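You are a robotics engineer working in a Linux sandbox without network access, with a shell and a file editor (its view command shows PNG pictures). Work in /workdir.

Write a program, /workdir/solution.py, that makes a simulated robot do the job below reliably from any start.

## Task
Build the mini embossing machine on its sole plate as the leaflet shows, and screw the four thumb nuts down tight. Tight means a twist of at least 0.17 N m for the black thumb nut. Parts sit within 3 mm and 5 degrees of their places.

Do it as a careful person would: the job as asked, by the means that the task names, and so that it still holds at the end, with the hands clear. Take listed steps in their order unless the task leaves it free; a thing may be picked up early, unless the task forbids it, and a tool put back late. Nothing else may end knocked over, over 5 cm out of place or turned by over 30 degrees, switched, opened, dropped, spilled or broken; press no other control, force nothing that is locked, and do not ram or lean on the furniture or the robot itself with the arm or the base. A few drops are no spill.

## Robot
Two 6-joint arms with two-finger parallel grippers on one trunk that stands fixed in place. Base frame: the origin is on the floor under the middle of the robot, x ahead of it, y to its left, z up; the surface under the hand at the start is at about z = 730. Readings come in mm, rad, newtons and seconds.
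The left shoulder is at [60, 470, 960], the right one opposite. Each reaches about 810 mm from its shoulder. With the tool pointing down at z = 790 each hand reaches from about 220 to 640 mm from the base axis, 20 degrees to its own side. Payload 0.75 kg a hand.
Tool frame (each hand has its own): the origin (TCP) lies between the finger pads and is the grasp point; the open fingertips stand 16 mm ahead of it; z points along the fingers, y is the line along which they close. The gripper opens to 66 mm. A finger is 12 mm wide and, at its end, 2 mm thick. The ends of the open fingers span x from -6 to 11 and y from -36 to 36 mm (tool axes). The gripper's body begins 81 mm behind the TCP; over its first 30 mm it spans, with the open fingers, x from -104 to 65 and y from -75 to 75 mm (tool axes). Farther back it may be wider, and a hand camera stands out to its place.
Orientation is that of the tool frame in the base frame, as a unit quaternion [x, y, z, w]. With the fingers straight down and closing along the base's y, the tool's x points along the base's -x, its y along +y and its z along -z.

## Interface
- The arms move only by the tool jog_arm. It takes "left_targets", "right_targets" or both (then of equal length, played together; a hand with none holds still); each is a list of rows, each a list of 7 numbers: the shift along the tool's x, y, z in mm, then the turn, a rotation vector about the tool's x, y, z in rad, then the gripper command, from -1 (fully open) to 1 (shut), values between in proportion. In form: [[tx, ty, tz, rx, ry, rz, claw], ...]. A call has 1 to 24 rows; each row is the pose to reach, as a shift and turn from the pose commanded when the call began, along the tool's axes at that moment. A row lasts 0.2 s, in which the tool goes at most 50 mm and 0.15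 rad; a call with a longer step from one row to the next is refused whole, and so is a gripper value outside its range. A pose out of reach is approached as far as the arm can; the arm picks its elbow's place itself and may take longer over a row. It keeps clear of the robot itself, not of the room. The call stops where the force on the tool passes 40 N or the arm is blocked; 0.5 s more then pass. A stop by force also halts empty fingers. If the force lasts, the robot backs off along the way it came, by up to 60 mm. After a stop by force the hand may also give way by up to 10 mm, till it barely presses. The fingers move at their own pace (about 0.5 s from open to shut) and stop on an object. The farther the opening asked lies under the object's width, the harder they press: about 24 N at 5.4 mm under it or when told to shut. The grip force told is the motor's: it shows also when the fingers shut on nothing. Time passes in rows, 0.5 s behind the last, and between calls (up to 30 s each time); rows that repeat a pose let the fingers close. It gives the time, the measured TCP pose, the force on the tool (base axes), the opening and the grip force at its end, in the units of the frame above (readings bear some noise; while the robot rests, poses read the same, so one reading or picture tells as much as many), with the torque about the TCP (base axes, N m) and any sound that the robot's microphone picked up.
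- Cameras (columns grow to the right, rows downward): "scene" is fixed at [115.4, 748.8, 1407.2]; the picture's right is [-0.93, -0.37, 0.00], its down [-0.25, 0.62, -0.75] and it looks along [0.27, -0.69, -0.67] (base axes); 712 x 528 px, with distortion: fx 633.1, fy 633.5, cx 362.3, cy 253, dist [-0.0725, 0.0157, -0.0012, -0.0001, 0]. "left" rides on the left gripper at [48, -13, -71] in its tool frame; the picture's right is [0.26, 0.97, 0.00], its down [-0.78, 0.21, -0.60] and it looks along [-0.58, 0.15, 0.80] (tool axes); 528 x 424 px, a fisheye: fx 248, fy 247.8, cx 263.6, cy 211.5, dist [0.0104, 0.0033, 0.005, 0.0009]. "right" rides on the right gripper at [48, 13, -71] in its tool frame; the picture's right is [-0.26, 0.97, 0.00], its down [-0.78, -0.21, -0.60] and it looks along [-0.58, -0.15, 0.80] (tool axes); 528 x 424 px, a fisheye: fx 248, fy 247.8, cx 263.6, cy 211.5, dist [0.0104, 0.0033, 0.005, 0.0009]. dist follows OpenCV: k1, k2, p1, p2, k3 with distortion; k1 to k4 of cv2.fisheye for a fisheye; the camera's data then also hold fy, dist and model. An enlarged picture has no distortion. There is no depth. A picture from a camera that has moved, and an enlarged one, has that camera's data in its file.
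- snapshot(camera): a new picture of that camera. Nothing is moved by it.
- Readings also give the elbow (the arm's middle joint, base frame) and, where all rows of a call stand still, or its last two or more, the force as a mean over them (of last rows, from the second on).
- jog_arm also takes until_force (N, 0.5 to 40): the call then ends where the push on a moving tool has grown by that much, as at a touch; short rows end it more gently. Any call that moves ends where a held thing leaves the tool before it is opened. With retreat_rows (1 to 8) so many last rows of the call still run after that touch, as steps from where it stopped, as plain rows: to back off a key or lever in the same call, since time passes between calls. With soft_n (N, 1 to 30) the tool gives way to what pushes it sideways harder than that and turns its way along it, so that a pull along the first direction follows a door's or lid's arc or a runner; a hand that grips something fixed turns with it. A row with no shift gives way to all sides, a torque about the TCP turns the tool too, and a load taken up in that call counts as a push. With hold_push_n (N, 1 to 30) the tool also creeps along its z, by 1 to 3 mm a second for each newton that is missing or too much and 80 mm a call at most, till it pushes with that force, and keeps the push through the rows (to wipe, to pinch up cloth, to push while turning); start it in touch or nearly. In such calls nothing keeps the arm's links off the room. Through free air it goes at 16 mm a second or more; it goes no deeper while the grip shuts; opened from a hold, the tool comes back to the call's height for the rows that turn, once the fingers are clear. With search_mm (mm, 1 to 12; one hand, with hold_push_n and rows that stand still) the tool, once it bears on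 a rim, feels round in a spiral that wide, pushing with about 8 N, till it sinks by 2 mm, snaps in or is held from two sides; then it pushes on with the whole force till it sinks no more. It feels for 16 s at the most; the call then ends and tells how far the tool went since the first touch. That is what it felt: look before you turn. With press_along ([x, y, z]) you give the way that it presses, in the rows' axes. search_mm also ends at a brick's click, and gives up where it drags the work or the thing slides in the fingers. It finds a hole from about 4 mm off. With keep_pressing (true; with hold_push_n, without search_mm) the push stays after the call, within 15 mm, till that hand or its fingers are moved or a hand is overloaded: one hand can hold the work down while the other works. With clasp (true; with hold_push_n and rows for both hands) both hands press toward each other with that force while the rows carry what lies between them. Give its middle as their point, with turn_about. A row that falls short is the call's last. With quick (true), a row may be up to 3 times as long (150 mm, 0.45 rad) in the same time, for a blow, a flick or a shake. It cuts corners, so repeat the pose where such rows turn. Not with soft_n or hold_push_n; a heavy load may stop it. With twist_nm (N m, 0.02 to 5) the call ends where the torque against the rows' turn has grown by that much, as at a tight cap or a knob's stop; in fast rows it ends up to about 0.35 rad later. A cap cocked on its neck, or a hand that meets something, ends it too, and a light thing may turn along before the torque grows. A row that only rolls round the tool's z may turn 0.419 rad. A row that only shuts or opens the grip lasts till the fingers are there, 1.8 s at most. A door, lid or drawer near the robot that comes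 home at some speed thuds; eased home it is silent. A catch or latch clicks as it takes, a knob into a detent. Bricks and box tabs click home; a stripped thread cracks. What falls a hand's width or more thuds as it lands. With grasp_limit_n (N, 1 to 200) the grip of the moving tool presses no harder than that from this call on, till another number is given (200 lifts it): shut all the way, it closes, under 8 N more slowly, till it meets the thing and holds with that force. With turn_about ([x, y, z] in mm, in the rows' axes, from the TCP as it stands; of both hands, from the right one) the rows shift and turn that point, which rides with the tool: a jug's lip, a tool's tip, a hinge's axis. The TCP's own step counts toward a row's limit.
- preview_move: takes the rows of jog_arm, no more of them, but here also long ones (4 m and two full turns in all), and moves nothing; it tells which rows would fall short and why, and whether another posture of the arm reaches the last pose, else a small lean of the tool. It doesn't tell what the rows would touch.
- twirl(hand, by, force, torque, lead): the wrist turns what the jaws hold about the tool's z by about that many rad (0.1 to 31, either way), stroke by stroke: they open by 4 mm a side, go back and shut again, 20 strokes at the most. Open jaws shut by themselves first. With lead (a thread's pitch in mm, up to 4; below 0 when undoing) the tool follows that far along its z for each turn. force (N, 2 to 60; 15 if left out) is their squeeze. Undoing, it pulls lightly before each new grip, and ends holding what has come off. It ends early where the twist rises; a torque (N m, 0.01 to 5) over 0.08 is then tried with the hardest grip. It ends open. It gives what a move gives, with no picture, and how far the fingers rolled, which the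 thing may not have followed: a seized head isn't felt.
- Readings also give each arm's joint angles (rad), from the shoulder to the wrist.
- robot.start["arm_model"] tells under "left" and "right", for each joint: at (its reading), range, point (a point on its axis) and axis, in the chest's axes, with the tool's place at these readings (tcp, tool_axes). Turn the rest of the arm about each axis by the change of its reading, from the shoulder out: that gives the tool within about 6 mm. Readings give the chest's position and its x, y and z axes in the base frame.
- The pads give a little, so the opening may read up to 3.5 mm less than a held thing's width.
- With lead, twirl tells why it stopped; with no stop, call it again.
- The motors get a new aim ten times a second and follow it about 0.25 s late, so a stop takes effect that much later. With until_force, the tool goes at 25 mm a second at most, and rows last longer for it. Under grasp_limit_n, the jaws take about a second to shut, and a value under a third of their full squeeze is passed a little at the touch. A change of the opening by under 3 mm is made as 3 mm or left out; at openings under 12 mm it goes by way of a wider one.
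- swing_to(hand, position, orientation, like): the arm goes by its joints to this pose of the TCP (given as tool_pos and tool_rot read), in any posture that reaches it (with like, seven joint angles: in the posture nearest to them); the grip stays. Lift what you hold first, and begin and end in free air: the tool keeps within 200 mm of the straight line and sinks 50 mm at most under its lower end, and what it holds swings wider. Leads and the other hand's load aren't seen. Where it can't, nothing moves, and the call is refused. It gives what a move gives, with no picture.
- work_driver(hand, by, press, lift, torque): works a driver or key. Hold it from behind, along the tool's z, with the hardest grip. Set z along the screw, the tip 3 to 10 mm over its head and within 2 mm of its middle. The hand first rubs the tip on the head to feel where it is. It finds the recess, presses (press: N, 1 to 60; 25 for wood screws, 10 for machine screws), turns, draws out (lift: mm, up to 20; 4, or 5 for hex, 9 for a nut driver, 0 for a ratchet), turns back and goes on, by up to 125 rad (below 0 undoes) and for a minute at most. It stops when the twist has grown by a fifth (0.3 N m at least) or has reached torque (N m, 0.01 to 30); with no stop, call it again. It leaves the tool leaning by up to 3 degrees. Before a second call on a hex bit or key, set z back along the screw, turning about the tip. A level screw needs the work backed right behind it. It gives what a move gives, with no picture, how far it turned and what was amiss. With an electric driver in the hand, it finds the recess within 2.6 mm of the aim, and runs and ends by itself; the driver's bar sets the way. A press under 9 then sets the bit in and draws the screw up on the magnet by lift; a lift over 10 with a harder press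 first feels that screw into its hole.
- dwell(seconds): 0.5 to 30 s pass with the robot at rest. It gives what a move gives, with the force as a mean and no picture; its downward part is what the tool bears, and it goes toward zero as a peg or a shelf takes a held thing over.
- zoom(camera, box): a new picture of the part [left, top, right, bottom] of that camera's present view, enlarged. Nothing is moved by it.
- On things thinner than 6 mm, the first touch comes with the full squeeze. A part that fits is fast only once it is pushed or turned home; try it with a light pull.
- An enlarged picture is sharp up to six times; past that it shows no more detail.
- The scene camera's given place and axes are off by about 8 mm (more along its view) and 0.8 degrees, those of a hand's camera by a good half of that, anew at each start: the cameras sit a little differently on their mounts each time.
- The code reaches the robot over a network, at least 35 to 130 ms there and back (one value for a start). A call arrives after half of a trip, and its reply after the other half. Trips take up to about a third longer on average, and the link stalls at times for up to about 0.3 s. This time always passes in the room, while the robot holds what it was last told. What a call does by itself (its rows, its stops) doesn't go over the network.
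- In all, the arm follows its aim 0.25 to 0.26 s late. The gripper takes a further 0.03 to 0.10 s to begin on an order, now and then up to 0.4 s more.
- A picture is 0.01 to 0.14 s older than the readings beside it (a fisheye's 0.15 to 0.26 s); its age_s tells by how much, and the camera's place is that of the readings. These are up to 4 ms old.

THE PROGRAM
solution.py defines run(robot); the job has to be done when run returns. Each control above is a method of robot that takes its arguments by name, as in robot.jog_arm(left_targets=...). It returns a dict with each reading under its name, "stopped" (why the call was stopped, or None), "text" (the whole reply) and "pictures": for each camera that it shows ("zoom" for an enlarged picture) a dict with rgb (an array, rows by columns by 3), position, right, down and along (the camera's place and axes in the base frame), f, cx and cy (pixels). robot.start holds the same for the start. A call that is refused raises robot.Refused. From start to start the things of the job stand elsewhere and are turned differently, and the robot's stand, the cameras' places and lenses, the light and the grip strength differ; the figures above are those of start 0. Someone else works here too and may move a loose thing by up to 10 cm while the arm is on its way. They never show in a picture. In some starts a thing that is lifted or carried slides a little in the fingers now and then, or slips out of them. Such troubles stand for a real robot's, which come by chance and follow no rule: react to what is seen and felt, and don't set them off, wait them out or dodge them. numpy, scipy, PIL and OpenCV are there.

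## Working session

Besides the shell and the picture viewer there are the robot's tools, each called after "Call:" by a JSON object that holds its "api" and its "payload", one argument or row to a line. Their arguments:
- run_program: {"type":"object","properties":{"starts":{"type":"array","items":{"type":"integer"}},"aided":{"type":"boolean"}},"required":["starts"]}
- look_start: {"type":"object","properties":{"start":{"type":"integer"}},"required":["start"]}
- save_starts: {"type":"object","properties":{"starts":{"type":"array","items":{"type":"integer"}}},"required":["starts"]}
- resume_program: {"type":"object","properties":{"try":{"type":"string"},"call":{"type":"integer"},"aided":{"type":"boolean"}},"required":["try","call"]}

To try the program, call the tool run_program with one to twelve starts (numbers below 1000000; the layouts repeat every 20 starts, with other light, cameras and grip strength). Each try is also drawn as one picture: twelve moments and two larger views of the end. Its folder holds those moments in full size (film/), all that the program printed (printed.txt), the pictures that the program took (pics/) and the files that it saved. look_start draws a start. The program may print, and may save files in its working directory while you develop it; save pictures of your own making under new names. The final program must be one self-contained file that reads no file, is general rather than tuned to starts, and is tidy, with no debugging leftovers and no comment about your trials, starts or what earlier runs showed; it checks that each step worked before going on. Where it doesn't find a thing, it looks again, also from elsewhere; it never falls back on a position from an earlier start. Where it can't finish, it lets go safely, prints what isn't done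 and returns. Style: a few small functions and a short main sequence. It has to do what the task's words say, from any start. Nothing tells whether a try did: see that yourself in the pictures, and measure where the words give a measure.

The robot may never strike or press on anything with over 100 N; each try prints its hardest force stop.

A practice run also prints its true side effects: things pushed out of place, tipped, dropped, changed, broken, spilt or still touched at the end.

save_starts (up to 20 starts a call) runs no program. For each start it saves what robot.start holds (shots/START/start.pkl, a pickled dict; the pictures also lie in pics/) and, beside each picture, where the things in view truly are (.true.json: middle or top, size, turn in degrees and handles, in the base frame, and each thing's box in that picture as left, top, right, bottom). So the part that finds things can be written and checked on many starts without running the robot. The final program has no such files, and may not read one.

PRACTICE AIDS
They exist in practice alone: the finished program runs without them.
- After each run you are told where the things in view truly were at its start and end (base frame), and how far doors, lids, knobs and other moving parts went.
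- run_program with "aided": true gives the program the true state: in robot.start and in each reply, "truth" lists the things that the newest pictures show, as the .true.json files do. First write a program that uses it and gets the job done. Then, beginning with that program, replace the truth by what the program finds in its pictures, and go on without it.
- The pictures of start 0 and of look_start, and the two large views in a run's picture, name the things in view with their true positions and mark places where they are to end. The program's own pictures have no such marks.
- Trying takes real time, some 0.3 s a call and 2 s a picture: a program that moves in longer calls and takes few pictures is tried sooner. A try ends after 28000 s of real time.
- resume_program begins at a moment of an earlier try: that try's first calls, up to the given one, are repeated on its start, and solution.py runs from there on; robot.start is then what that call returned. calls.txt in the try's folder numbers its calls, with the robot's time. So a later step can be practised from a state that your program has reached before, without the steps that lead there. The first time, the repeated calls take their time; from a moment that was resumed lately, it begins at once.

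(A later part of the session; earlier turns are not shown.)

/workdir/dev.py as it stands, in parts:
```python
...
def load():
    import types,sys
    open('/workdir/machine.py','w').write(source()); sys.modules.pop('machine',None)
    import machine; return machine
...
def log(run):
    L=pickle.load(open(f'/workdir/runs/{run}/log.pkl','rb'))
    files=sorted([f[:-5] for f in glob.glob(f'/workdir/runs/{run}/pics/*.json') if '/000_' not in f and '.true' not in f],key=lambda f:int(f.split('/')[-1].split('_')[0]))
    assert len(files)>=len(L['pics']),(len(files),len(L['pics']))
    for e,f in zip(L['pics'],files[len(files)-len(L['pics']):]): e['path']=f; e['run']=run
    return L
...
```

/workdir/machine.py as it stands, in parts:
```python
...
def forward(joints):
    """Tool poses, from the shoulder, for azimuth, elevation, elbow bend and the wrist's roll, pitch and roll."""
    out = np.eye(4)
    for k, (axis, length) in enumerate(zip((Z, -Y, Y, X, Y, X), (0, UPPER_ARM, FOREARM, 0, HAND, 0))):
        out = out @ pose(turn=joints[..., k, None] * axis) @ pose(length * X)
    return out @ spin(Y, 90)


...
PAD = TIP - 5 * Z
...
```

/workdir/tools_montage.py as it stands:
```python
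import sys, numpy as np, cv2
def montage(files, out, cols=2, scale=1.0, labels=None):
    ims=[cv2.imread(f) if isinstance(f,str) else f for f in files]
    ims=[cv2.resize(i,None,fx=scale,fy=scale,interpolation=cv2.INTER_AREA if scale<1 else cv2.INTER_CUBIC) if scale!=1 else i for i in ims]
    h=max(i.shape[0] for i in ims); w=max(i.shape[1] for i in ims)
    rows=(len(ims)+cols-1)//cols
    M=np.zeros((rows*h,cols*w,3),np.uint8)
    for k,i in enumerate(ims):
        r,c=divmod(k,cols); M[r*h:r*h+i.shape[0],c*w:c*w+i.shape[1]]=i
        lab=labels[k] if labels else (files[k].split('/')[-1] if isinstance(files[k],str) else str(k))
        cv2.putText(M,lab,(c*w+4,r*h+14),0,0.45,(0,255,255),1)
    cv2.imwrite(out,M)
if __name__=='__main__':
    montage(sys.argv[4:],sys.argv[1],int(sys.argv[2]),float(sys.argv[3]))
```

```bash
cd /workdir && grep -n 'PICK roller with' runs/030_start130/log.txt | head; awk '/PICK roller with/{f=1} f' runs/030_start130/log.txt | cut -c1-210 | head -120
```

```text
290:[347 t=457] PICK roller with crank [  21. -267.   33.] share 0.94 tilt 0 ('right', 'lean', 25, 'w', 22.0, 'open', 40.0, 'cost', 2.2, 'seat', 'skew', 0)
[347 t=457] PICK roller with crank [  21. -267.   33.] share 0.94 tilt 0 ('right', 'lean', 25, 'w', 22.0, 'open', 40.0, 'cost', 2.2, 'seat', 'skew', 0)
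[348 t=462]    jog r 15 tip [  17.3 -251.6  156.1] lean 25 w 66.0 F [-4.3 -1.1  3.2] M [-0.02  0.21  0.04] 
[349 t=463]    jog r 3 tip [  17.1 -253.3   95.7] lean 25 w 66.0 F [ 3.6 -0.5  5. ] M [-0.15  0.37  0.12] 
[351 t=463]  confirm [-0.3  0.5  0.1 -0.  -0.  -0.1] share 0.77
[352 t=466]    jog r 3 tip [  17.3 -251.5   72.8] lean 25 w 39.8 F [2.8 1.6 6. ] M [-0.11  0.38  0.11] 
[353 t=468]    jog r 6 tip [  19.9 -248.9   46.9] lean 25 w 39.8 F [-10.7  -5.1   4.2] M [-0.12  0.35  0.13] 
[354 t=469]    jog r 2 tip [  21.3 -248.5   47.7] lean 25 w 39.8 F [-0.2 -0.2  0. ] M [-0.12  0.37  0.08] 
[355 t=470]    jog r 2 tip [  19.7 -249.4   47.2] lean 25 w 39.8 F [-1.4  1.1 -6.2] M [ 0.   -0.36 -0.09] 
[356 t=471]    jog r 2 tip [  21.2 -249.7   48. ] lean 25 w 39.8 F [-1.7 -0.4 -5.7] M [-0.05 -0.16  0.03] 
[357 t=472]    jog r 1 tip [  21.3 -249.9   48.1] lean 25 w 21.4 F [3.4 1.4 0. ] M [0.06 0.3  0.06] 
[358 t=474]    jog r 6 tip [  19.5 -252.5   90.3] lean 24 w 21.4 F [ -0.9  -0.6 -11.3] M [ 0.14 -0.31 -0.07] 
[359 t=474]  held [ 0.4 -0.4 -0.5 -0.3  0.1 -0.1] share 0.77
[359 t=474] PUT (array([ 0.,  0., 72.]), 'lean', 25, 'seat')
[360 t=478]    jog r 4 tip [  17.7 -252.7  177.7] lean 23 w 21.4 F [  0.1   0.3 -11.3] M [ 0.21 -0.35 -0.08] 
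[361 t=480]    jog r 8 tip [ -4.    3.4 177.6] lean 25 w 21.4 F [-20.5 -22.6  -7.2] M [ 0.34 -0.18  0.08] 
[362 t=481]    jog r 3 tip [  1.8   2.  129.4] lean 25 w 21.4 F [3.3 4.4 2.4] M [-0.29  0.25  0.01] 
[364 t=481]  held [-0.1 -0.1  0.4  0.7  0.1  0.1] share 0.73
[365 t=484]    jog r 4 tip [ 2.8 -1.3 84.4] lean 24 w 21.4 F [3.1 4.  1.9] M [-0.24  0.35  0.01] 
[366 t=485]    jog r 2 tip [ 3.  -0.6 84.2] lean 24 w 21.4 F [ 9.4 10.7 -5.2] M [-0.17  0.09  0.04] 
[367 t=486]    jog r 2 tip [ 2.4 -0.2 84.6] lean 25 w 21.4 F [14.5 14.7 -3.7] M [-0.19  0.17 -0.01] 
[368 t=487]    jog r 2 tip [ 1.1  0.6 83.6] lean 25 w 21.4 F [18.  18.7 -4.8] M [-0.32  0.26 -0.04] 
[369 t=488]    jog r 2 tip [ 0.4  0.3 82.7] lean 24 w 21.4 F [19.3 20.1 -4.5] M [-0.28  0.21 -0.04] 
[370 t=489]    jog r 2 tip [-1.4 -0.3 78.9] lean 24 w 21.4 F [21.5 21.9 -5.7] M [-0.21  0.33 -0.05] 
[371 t=490]    jog r 3 tip [ 1.   1.7 76.4] lean 25 w 21.4 F [5.1 3.5 2.2] M [-0.24  0.35 -0.01] 
[371 t=490]  lower False [0.5 0.9 6.1]
[372 t=508]    jog r 2 tip [ 1.2  5.6 65.6] lean 26 w 21.4 F [9.4 3.7 3.6] M [ 0.19 -0.24 -0.08] 
[372 t=508]  FELT ['the right tool went since the first touch: [-0.5, 3.6, -4.5]']
[373 t=508]  held [-1.8 -3.8  5.3  0.8 -0.1  0.1] share 0.75
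[374 t=511]    jog r 2 tip [ 0.7  5.6 65.5] lean 26 w 21.4 F [16.  11.8  1. ] M [ 0.22 -0.19 -0.03] 
[374 t=511]  insert True [-1.6  1.   0.5  1.5 -1.3  0.5]
[375 t=513]    jog r 1 tip [ 0.2  5.8 65.1] lean 26 w 28.3 F [-9.  -9.  -1.5] M [ 0.22 -0.27  0.02] 
[376 t=514]    jog r 6 tip [-14.2   4.   95.4] lean 24 w 28.3 F [ 0.   1.  -7.1] M [ 0.23 -0.3  -0.02] 
[377 t=516]    jog r 1 tip [-13.2   4.3  98.8] lean 24 w 66.0 F [-1.6 -2.7 -6.6] M [ 0.3  -0.16  0.02] 
[380 t=518]    jog r 6 tip [ -3.4 -43.8 151.7] lean 35 w 66.0 F [23.  15.4 -1.6] M [ 0.06 -0.29 -0.28] 
[383 t=523]    jog r 21 tip [-34.5 -43.5 151.6] lean 16 w 66.0 F [ 8.4  7.3 -2.2] M [ 0.05  0.11 -0.06] 
[384 t=527]    jog r 16 tip [-34.3 -14.5 161.2] lean 34 w 66.0 F [ -7.4 -11.    1.1] M [-0.09  0.16 -0.11] 
[386 t=527]  inspect [ 0.1 -3.2 22.   4.3  0.6  1.5] share 0.50
[386 t=527] SAY Trying again: the roller with crank does not sit in its place.
[386 t=527] scan [  0. -16.] roller with crank
[387 t=532]    jog r 21 tip [-28.1 -27.2 151.6] lean 19 w 66.0 F [-4.4 -4.1  0.1] M [-0.31  0.13  0.01] 
[388 t=536]    jog r 18 tip [-11.1 -21.3 178.6] lean 23 w 66.0 F [-20.5 -17.6  -4.9] M [ 0.14 -0.36 -0.02] 
[389 t=536] scan [0 0] roller with crank
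[390 t=540]    jog r 10 tip [ -61.5 -352.1  242.1] lean 11 w 66.0 F [13.9  5.4  2.9] M [-0.03  0.34  0.04] 
[391 t=543]    jog l 13 tip [-48.4  22.1 161.8] lean 35 w 66.0 F [-8.5 12.8 -0.9] M [0.06 0.12 0.1 ] 
[392 t=543] scan [0 0] roller with crank
[393 t=546]    jog l 9 tip [-24.8  26.6 170.2] lean 25 w 66.0 F [-11.8  15.2  -2.7] M [-0.16 -0.19 -0.1 ] 
[394 t=546] scan [  60 -110] roller with crank
[395 t=549]    jog l 10 tip [-57.1 346.3 239.8] lean 10 w 66.0 F [13.8 -4.9  3.5] M [0.17 0.33 0.02] 
[396 t=551]    jog r 7 tip [  35.5 -150.3  173.9] lean 35 w 66.0 F [-14.1  -7.3   0.9] M [-0.16  0.33  0.24] 
[397 t=551] scan [-90 -90] roller with crank
[398 t=554]    jog r 12 tip [-84.3 -99.6 179.1] lean 23 w 66.0 F [-18.2 -15.   -3.9] M [ 0.22 -0.18 -0.17] 
[399 t=554] scan [-90  90] roller with crank
[400 t=557]    jog r 8 tip [ -62.1 -352.4  238.9] lean 11 w 66.0 F [14.   5.3  2.6] M [-0.03  0.39 -0.05] 
[401 t=561]    jog l 20 tip [-78.6  96.1 175. ] lean 24 w 66.0 F [-20.6  14.4  -3.4] M [-0.11 -0.35  0.09] 
[402 t=561] scan [ 60 110] roller with crank
[403 t=565]    jog l 14 tip [ 49.9 116.9 174.5] lean 23 w 66.0 F [ 14.8 -10.   -1.1] M [ 0.09  0.23 -0.07] 
[404 t=565] scan [-180  -30] roller with crank
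[405 t=568]    jog l 8 tip [-61.4 339.3 241.2] lean 10 w 66.0 F [12.4 -5.   0.9] M [-0.12 -0.2   0.05] 
[406 t=573]    jog r 21 tip [-128.6  -92.6  195.2] lean 19 w 66.0 F [-3.6 -8.9 -0.9] M [-0.01  0.12 -0.05] 
[407 t=575]    jog r 7 tip [-184.6  -22.   177.6] lean 25 w 66.0 F [ -7.5 -20.2  -3.1] M [ 0.41 -0.01  0.1 ] 
[409 t=575] scan [-180   30] roller with crank
[410 t=580]    jog r 11 tip [ -60.6 -354.7  241.9] lean 11 w 66.0 F [11.8  3.3  0.8] M [-0.02 -0.01  0.04] 
[411 t=584]    jog l 18 tip [-169.6   33.3  173.8] lean 23 w 66.0 F [-17.6  18.4  -4.1] M [-0.19 -0.31  0.15] 
[412 t=584] scan [ -20 -220] roller with crank
[413 t=587]    jog l 10 tip [-60.4 339.6 239.9] lean 10 w 66.0 F [13.4 -5.1  2.9] M [0.   0.38 0.04] 
[414 t=591]    jog r 19 tip [ -16.3 -228.8  177.9] lean 24 w 66.0 F [-23.5  -8.7  -4.3] M [ 0.07 -0.35 -0.11] 
[415 t=591] scan [ 110 -220] roller with crank
[416 t=596]    jog r 17 tip [  98.3 -219.8  175.3] lean 23 w 66.0 F [18.7  6.7 -0.2] M [-0.06  0.34  0.02] 
[417 t=596] scan [-20 220] roller with crank
[418 t=598]    jog r 7 tip [ -58.7 -352.7  242.5] lean 11 w 66.0 F [14.8  4.5 -0.4] M [ 0.21 -0.34 -0.05] 
[419 t=603]    jog l 19 tip [-21.1 208.6 175.8] lean 24 w 66.0 F [-18.8  15.4  -4.6] M [-0.29 -0.23 -0.09] 
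[420 t=603] scan [110 220] roller with crank
[421 t=606]    jog l 12 tip [ 97.9 216.9 173.5] lean 23 w 66.0 F [ 18.7 -11.5   0.2] M [0.05 0.14 0.06] 
[422 t=606] scan [-170 -220] roller with crank
[423 t=609]    jog l 7 tip [-57.6 343.1 245.4] lean 10 w 66.0 F [12.5 -4.8  1. ] M [-0.02 -0.32 -0.06] 
[424 t=614]    jog r 21 tip [-160.9 -224.   182.3] lean 23 w 66.0 F [-7.7 -5.6 -0.5] M [ 0.05 -0.26 -0.05] 
[425 t=614] scan [-170  220] roller with crank
[426 t=616]    jog r 6 tip [ -63.9 -351.1  238. ] lean 10 w 66.0 F [14.4  5.6  3.6] M [-0.02  0.45 -0.05] 
[427 t=619]    jog l 15 tip [-161.7  211.5  174.9] lean 24 w 66.0 F [-10.7  10.7  -3. ] M [-0.31 -0.2   0.  ] 
[428 t=619] scan [  50 -330] roller with crank
[429 t=622]    jog l 7 tip [-64.2 344.  241.6] lean 10 w 66.0 F [13.3 -4.6  2.8] M [ 0.11  0.32 -0.02] 
[430 t=626]    jog r 17 tip [  51.9 -319.7  181.4] lean 23 w 66.0 F [-19.2  -9.5  -3.8] M [ 0.22 -0.29  0.12] 
[431 t=626] scan [-100 -340] roller with crank
[432 t=632]    jog r 22 tip [ -96.8 -350.   182.7] lean 23 w 66.0 F [16.   1.9 -0.4] M [-0.07  0.36  0.16] 
[433 t=632]    jog r 2 tip [ -96.5 -350.   183.2] lean 23 w 66.0 F [14.1  2.3 -1. ] M [-0.09  0.12  0.1 ] 
[434 t=632] scan [ 50 330] roller with crank
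[435 t=635]    jog r 6 tip [ -62.1 -352.8  240.8] lean 11 w 66.0 F [14.9  2.8  2.5] M [-0.05  0.36  0.  ] 
[436 t=638]    jog l 11 tip [ 49.5 318.6 173.6] lean 23 w 66.0 F [-22.3  11.   -4.4] M [-0.25 -0.27 -0.1 ] 
[437 t=638] scan [-100  340] roller with crank
[438 t=641]    jog l 12 tip [-110.1  337.4  180.2] lean 24 w 66.0 F [10.3 -6.4  1. ] M [0.29 0.25 0.1 ] 
[439 t=641] scan [ -20 -440] roller with crank
[440 t=644]    jog l 6 tip [-61.6 343.3 239. ] lean 10 w 66.0 F [-11.8   3.4  -4.8] M [-0.04 -0.37 -0.05] 
[441 t=646]    jog r 7 tip [ -12.8 -447.3  177.3] lean 24 w 66.0 F [-20.5   1.2  -4. ] M [-0.12 -0.37 -0.06] 
[442 t=646] scan [-20 440] roller with crank
[443 t=648]    jog r 6 tip [ -63.4 -352.5  240.8] lean 11 w 66.0 F [13.3  2.9  1.6] M [-0.03  0.33  0.03] 
[444 t=652]    jog l 17 tip [ -9.1 433.6 174.9] lean 24 w 66.0 F [-15.9   2.1  -2.7] M [-0.11 -0.3  -0.09] 
[445 t=652] scan [  80 -480] roller with crank
[446 t=655]    jog l 6 tip [-64.1 345.3 242.9] lean 10 w 66.0 F [14.3 -3.6  3.4] M [ 0.17  0.36 -0.01] 
[447 t=658]    jog r 13 tip [  86.  -468.5  179. ] lean 23 w 66.0 F [-23.5  -3.2  -4.3] M [ 0.13 -0.25  0.03] 
[449 t=658] scan [-150 -480] roller with crank
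[450 t=664]    jog r 17 tip [-144.5 -490.4  182.1] lean 23 w 66.0 F [14.9 -2.3 -0.2] M [-0.03  0.31  0.12] 
[451 t=664] scan [ 80 480] roller with crank
[452 t=667]    jog r 7 tip [ -63.7 -355.4  237.5] lean 10 w 66.0 F [ 1.8 -0.3 -4.3] M [-0.05  0.43 -0.05] 
[453 t=670]    jog l 16 tip [ 69.1 473.8 173.8] lean 23 w 66.0 F [-9.8  0.6  0.4] M [-0.03  0.34  0.14] 
[454 t=670] scan [-150  480] roller with crank
[455 t=676]    jog l 20 tip [-136.3  477.4  177.5] lean 23 w 66.0 F [12.4 -1.1 -1.9] M [ 0.04 -0.39 -0.09] 
[456 t=676] scan [ -20 -580] roller with crank
[457 t=678]    jog l 6 tip [-65.4 346.3 240.5] lean 9 w 66.0 F [ 0.6 -0.5 -5.7] M [ 0.2   0.32 -0.03] 
[458 t=680]    jog r 8 tip [   7.4 -545.4  175.2] lean 33 w 66.0 F [-24.7   0.4  -3.1] M [ 0.11 -0.38  0.07] 
[459 t=680] scan [-20 580] roller with crank
[460 t=683]    jog r 8 tip [ -60.1 -355.9  241.9] lean 11 w 66.0 F [15.1  4.6  3.6] M [-0.17  0.41  0.06] 
[461 t=686]    jog l 15 tip [-61.  555.1 170.8] lean 35 w 66.0 F [11.  -1.5 -1.8] M [-0.07  0.13  0.11] 
[462 t=686] scan [  0. -16.] roller with crank
[463 t=689]    jog l 7 tip [-60.3 345.7 238.5] lean 9 w 66.0 F [-10.5   4.   -4.8] M [-0.03 -0.39 -0.03] 
[464 t=694]    jog r 21 tip [ -7.1 -34.4 179.6] lean 22 w 66.0 F [-8.2 -8.  -0.9] M [-0.08  0.08  0.03] 
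[465 t=695]    jog r 2 tip [-10.9 -24.2 175.1] lean 22 w 66.0 F [2.8 1.3 4. ] M [-0.19  0.31  0.11] 
[466 t=695] scan [0 0] roller with crank
[467 t=698]    jog r 10 tip [ -61.8 -346.5  239.7] lean 11 w 66.0 F [14.6  5.9  2.1] M [-0.03  0.41  0.  ] 
[468 t=702]    jog l 14 tip [-43.1  20.1 164.7] lean 35 w 66.0 F [-9.3 12.3 -0.1] M [0.25 0.19 0.16] 
[469 t=702] scan [0 0] roller with crank
```

```bash
cd /workdir && export OPENBLAS_NUM_THREADS=1 && python3 show.py 030_start130:364,373,379,382,386 && cat show.py
```

```text
"""show.py run:call[,call..] ... -> tmp/m.png with best fit drawn"""
import dev,sys; m=dev.load()
import cv2,numpy as np
from tools_montage import montage
ims=[];lab=[]
for a in sys.argv[1:]:
    run,calls=a.split(':'); L=dev.log(run)['pics']
    for c in calls.split(','):
        es=[e for e in L if e['tag']==c and 'place' in e] if not c[0].isdigit() else [e for e in L if int(c.split('-')[0])<=int(e['file'].split('_')[0])<=int(c.split('-')[-1])]
        for e in es:
            p=dev.picture(m,e); ims.append(dev.draw(m,p,[(k.shape,e['place']) for k in e.get('kind',[])])); lab.append(f"{run[4:]} {e['file']} {e['tag']} {e.get('share',0):.2f}")
n=len(ims); cols=min(n,4 if n<9 else 5 if n<16 else 7)
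montage(ims,'tmp/m.png',cols,min(1,1500/cols/528),lab)
```

View /workdir/tmp/m.png

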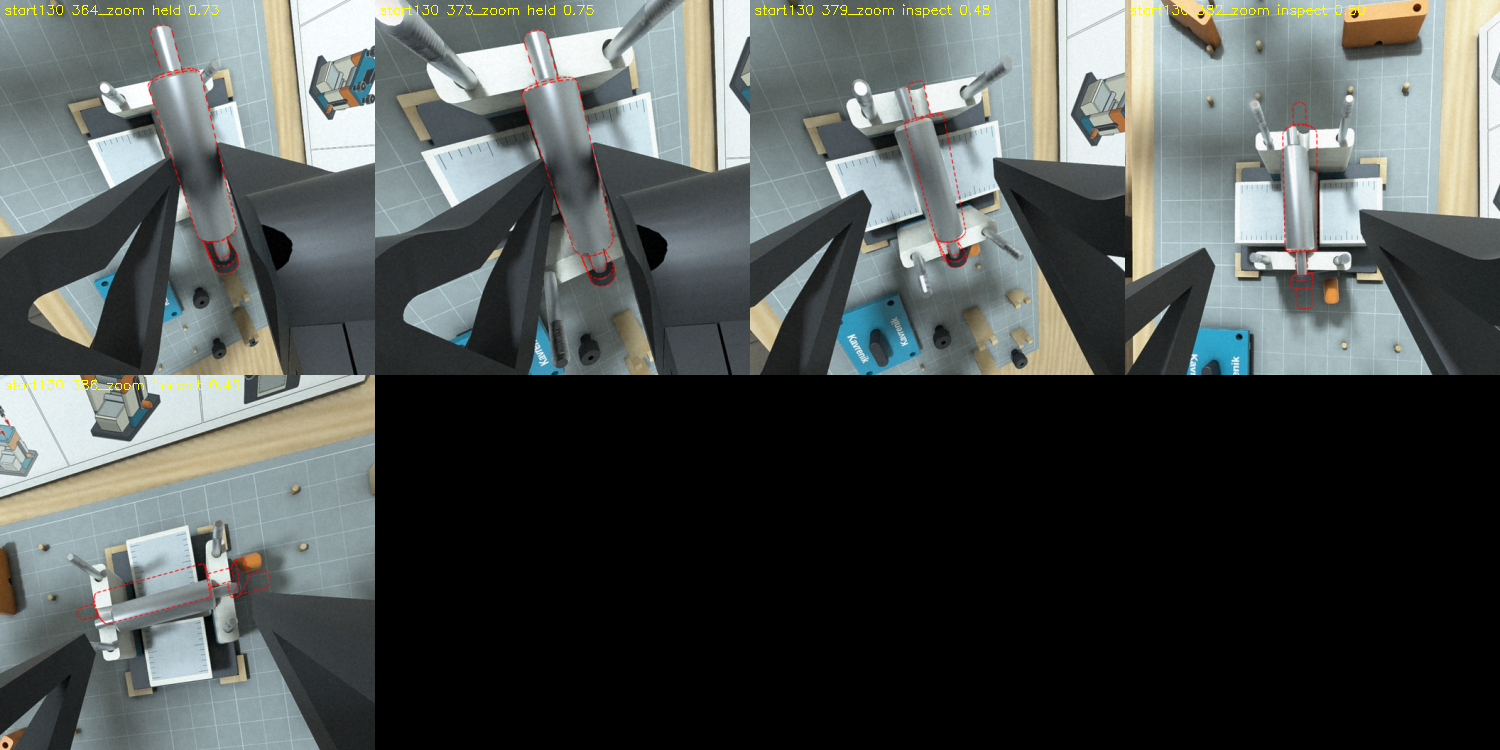

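```bash
cd /workdir && ls runs/030_start130/pics | awk -F_ '$1>=360 && $1<=392' | grep png | tr '\n' ' '; python3 - <<'E'
import cv2,numpy as np,glob
import dev
L=dev.log('030_start130')['pics']
ims=[]
for c in (373,379,382,386):
    e=[e for e in L if int(e['file'].split('_')[0])==c][0]
    ims.append(cv2.resize(cv2.imread(e['path']+'.png'),(740,740),interpolation=cv2.INTER_CUBIC))
cv2.imwrite('tmp/m.png',np.vstack([np.hstack(ims[:2]),np.hstack(ims[2:])]))
E
```

```text
370_zoom.png 374_right.png 375_zoom.png 390_right.png 391_zoom.png 
```

View /workdir/tmp/m.png

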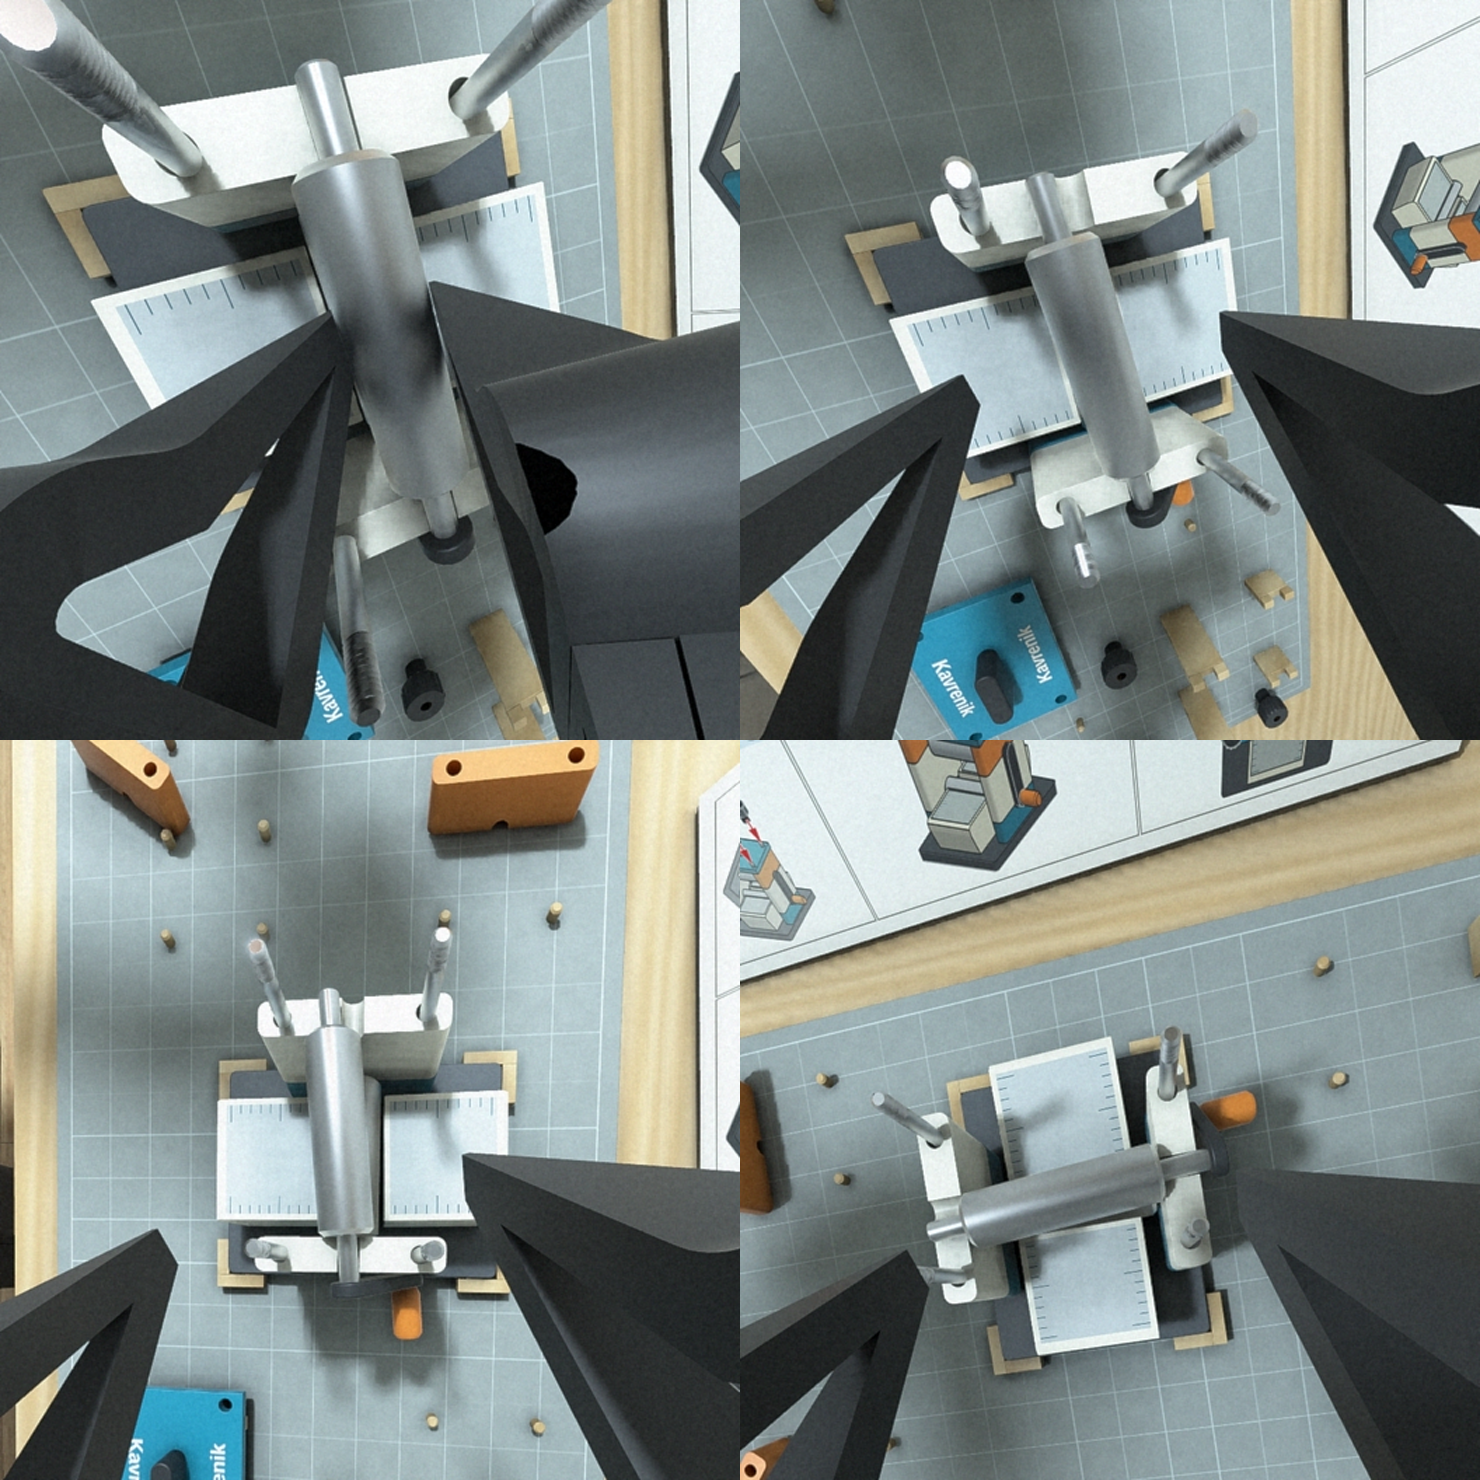

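```bash
cd /workdir && export OPENBLAS_NUM_THREADS=1 && sed -n '370,378p' runs/030_start130/calls.txt | cut -c1-900; python3 - <<'E'
import dev; m=dev.load()
import numpy as np
from machine import *
L=dev.log('030_start130')
for c in L['ctrl']:
    if 364<=c[0]<=380:
        n,side,ok,pace,op,j0,p0,tgt,j1,p1,ln=c
        f=lambda j:(forward(j)@np.r_[PAD,1])[:3].round(1)
        print(n,ok,pace,op,'from',f(j0),'to',f(tgt),'got',f(j1),'play',(p0*1000).round(),(p1*1000).round())
E
```

```text
370 489.3 s jog_arm
371 490.5 s jog_arm
372 508.3 s jog_arm
373 508.4 s zoom
374 511.0 s jog_arm
375 512.6 s jog_arm
376 514.4 s jog_arm
377 515.6 s jog_arm
378 515.8 s snapshot
365 True 15 0 from [458.3 473.  -82.7] to [ 456.8  471.2 -123.5] got [ 459.2  469.1 -127.4] play [-4. -9. 16.  9. -8. -3.] [  1. -15.   8.   2.  -4.   3.]
366 True 25 0 from [ 459.2  469.1 -127.4] to [ 456.8  471.2 -126.5] got [ 459.4  469.9 -127.5] play [  1. -15.   8.   2.  -4.   3.] [  4.  25.  16.   4. -11.   4.]
367 True 25 0 from [ 459.4  469.9 -127.5] to [ 456.8  471.2 -126.5] got [ 458.8  470.3 -127.1] play [  4.  25.  16.   4. -11.   4.] [ 4. 23. 12.  4. -7.  2.]
368 True 25 0 from [ 458.8  470.3 -127.1] to [ 456.8  471.2 -126.5] got [ 457.5  471.1 -128.1] play [ 4. 23. 12.  4. -7.  2.] [ 3. 23.  9.  2. -5. -2.]
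369 True 25 0 from [ 457.5  471.1 -128.1] to [ 456.8  471.2 -126.5] got [ 456.8  470.8 -129. ] play [ 3. 23.  9.  2. -5. -2.] [ 3. 22.  7. -1. -5. -3.]
370 True 25 0 from [ 456.8  470.8 -129. ] to [ 456.8  471.2 -126.5] got [ 455.   470.3 -132.7] play [ 3. 22.  7. -1. -5. -3.] [ 3. 23.  3. -4. -3. -3.]
371 True 6 0 from [ 455.   470.3 -132.7] to [ 456.9  471.1 -141.5] got [ 457.5  472.  -135.3] play [ 3. 23.  3. -4. -3. -3.] [  1. -25.   6.   0.  -5.   1.]
374 True 40 0 from [ 457.9  475.8 -146.2] to [ 457.9  475.8 -145.2] got [ 457.4  475.8 -146.2] play [ 0. -0.  0.  0. -0.  0.] [ 1. 15. -2. -6.  4.  6.]
376 True 12 27.9 from [ 456.9  476.1 -146.6] to [453.2 473.5 -97.7] got [ 442.2  474.6 -116.1] play [ 1. 15. -2. -6.  4.  6.] [ -7.  30. -13.  -8.  -1.   3.]
380 True 40 66 from [ 443.1  474.9 -112.8] to [460.1 425.6 -43.5] got [453.8 428.3 -55.1] play [ -7.  30. -13.  -8.  -1.   3.] [-6. 27. -9. -9.  6.  4.]
```

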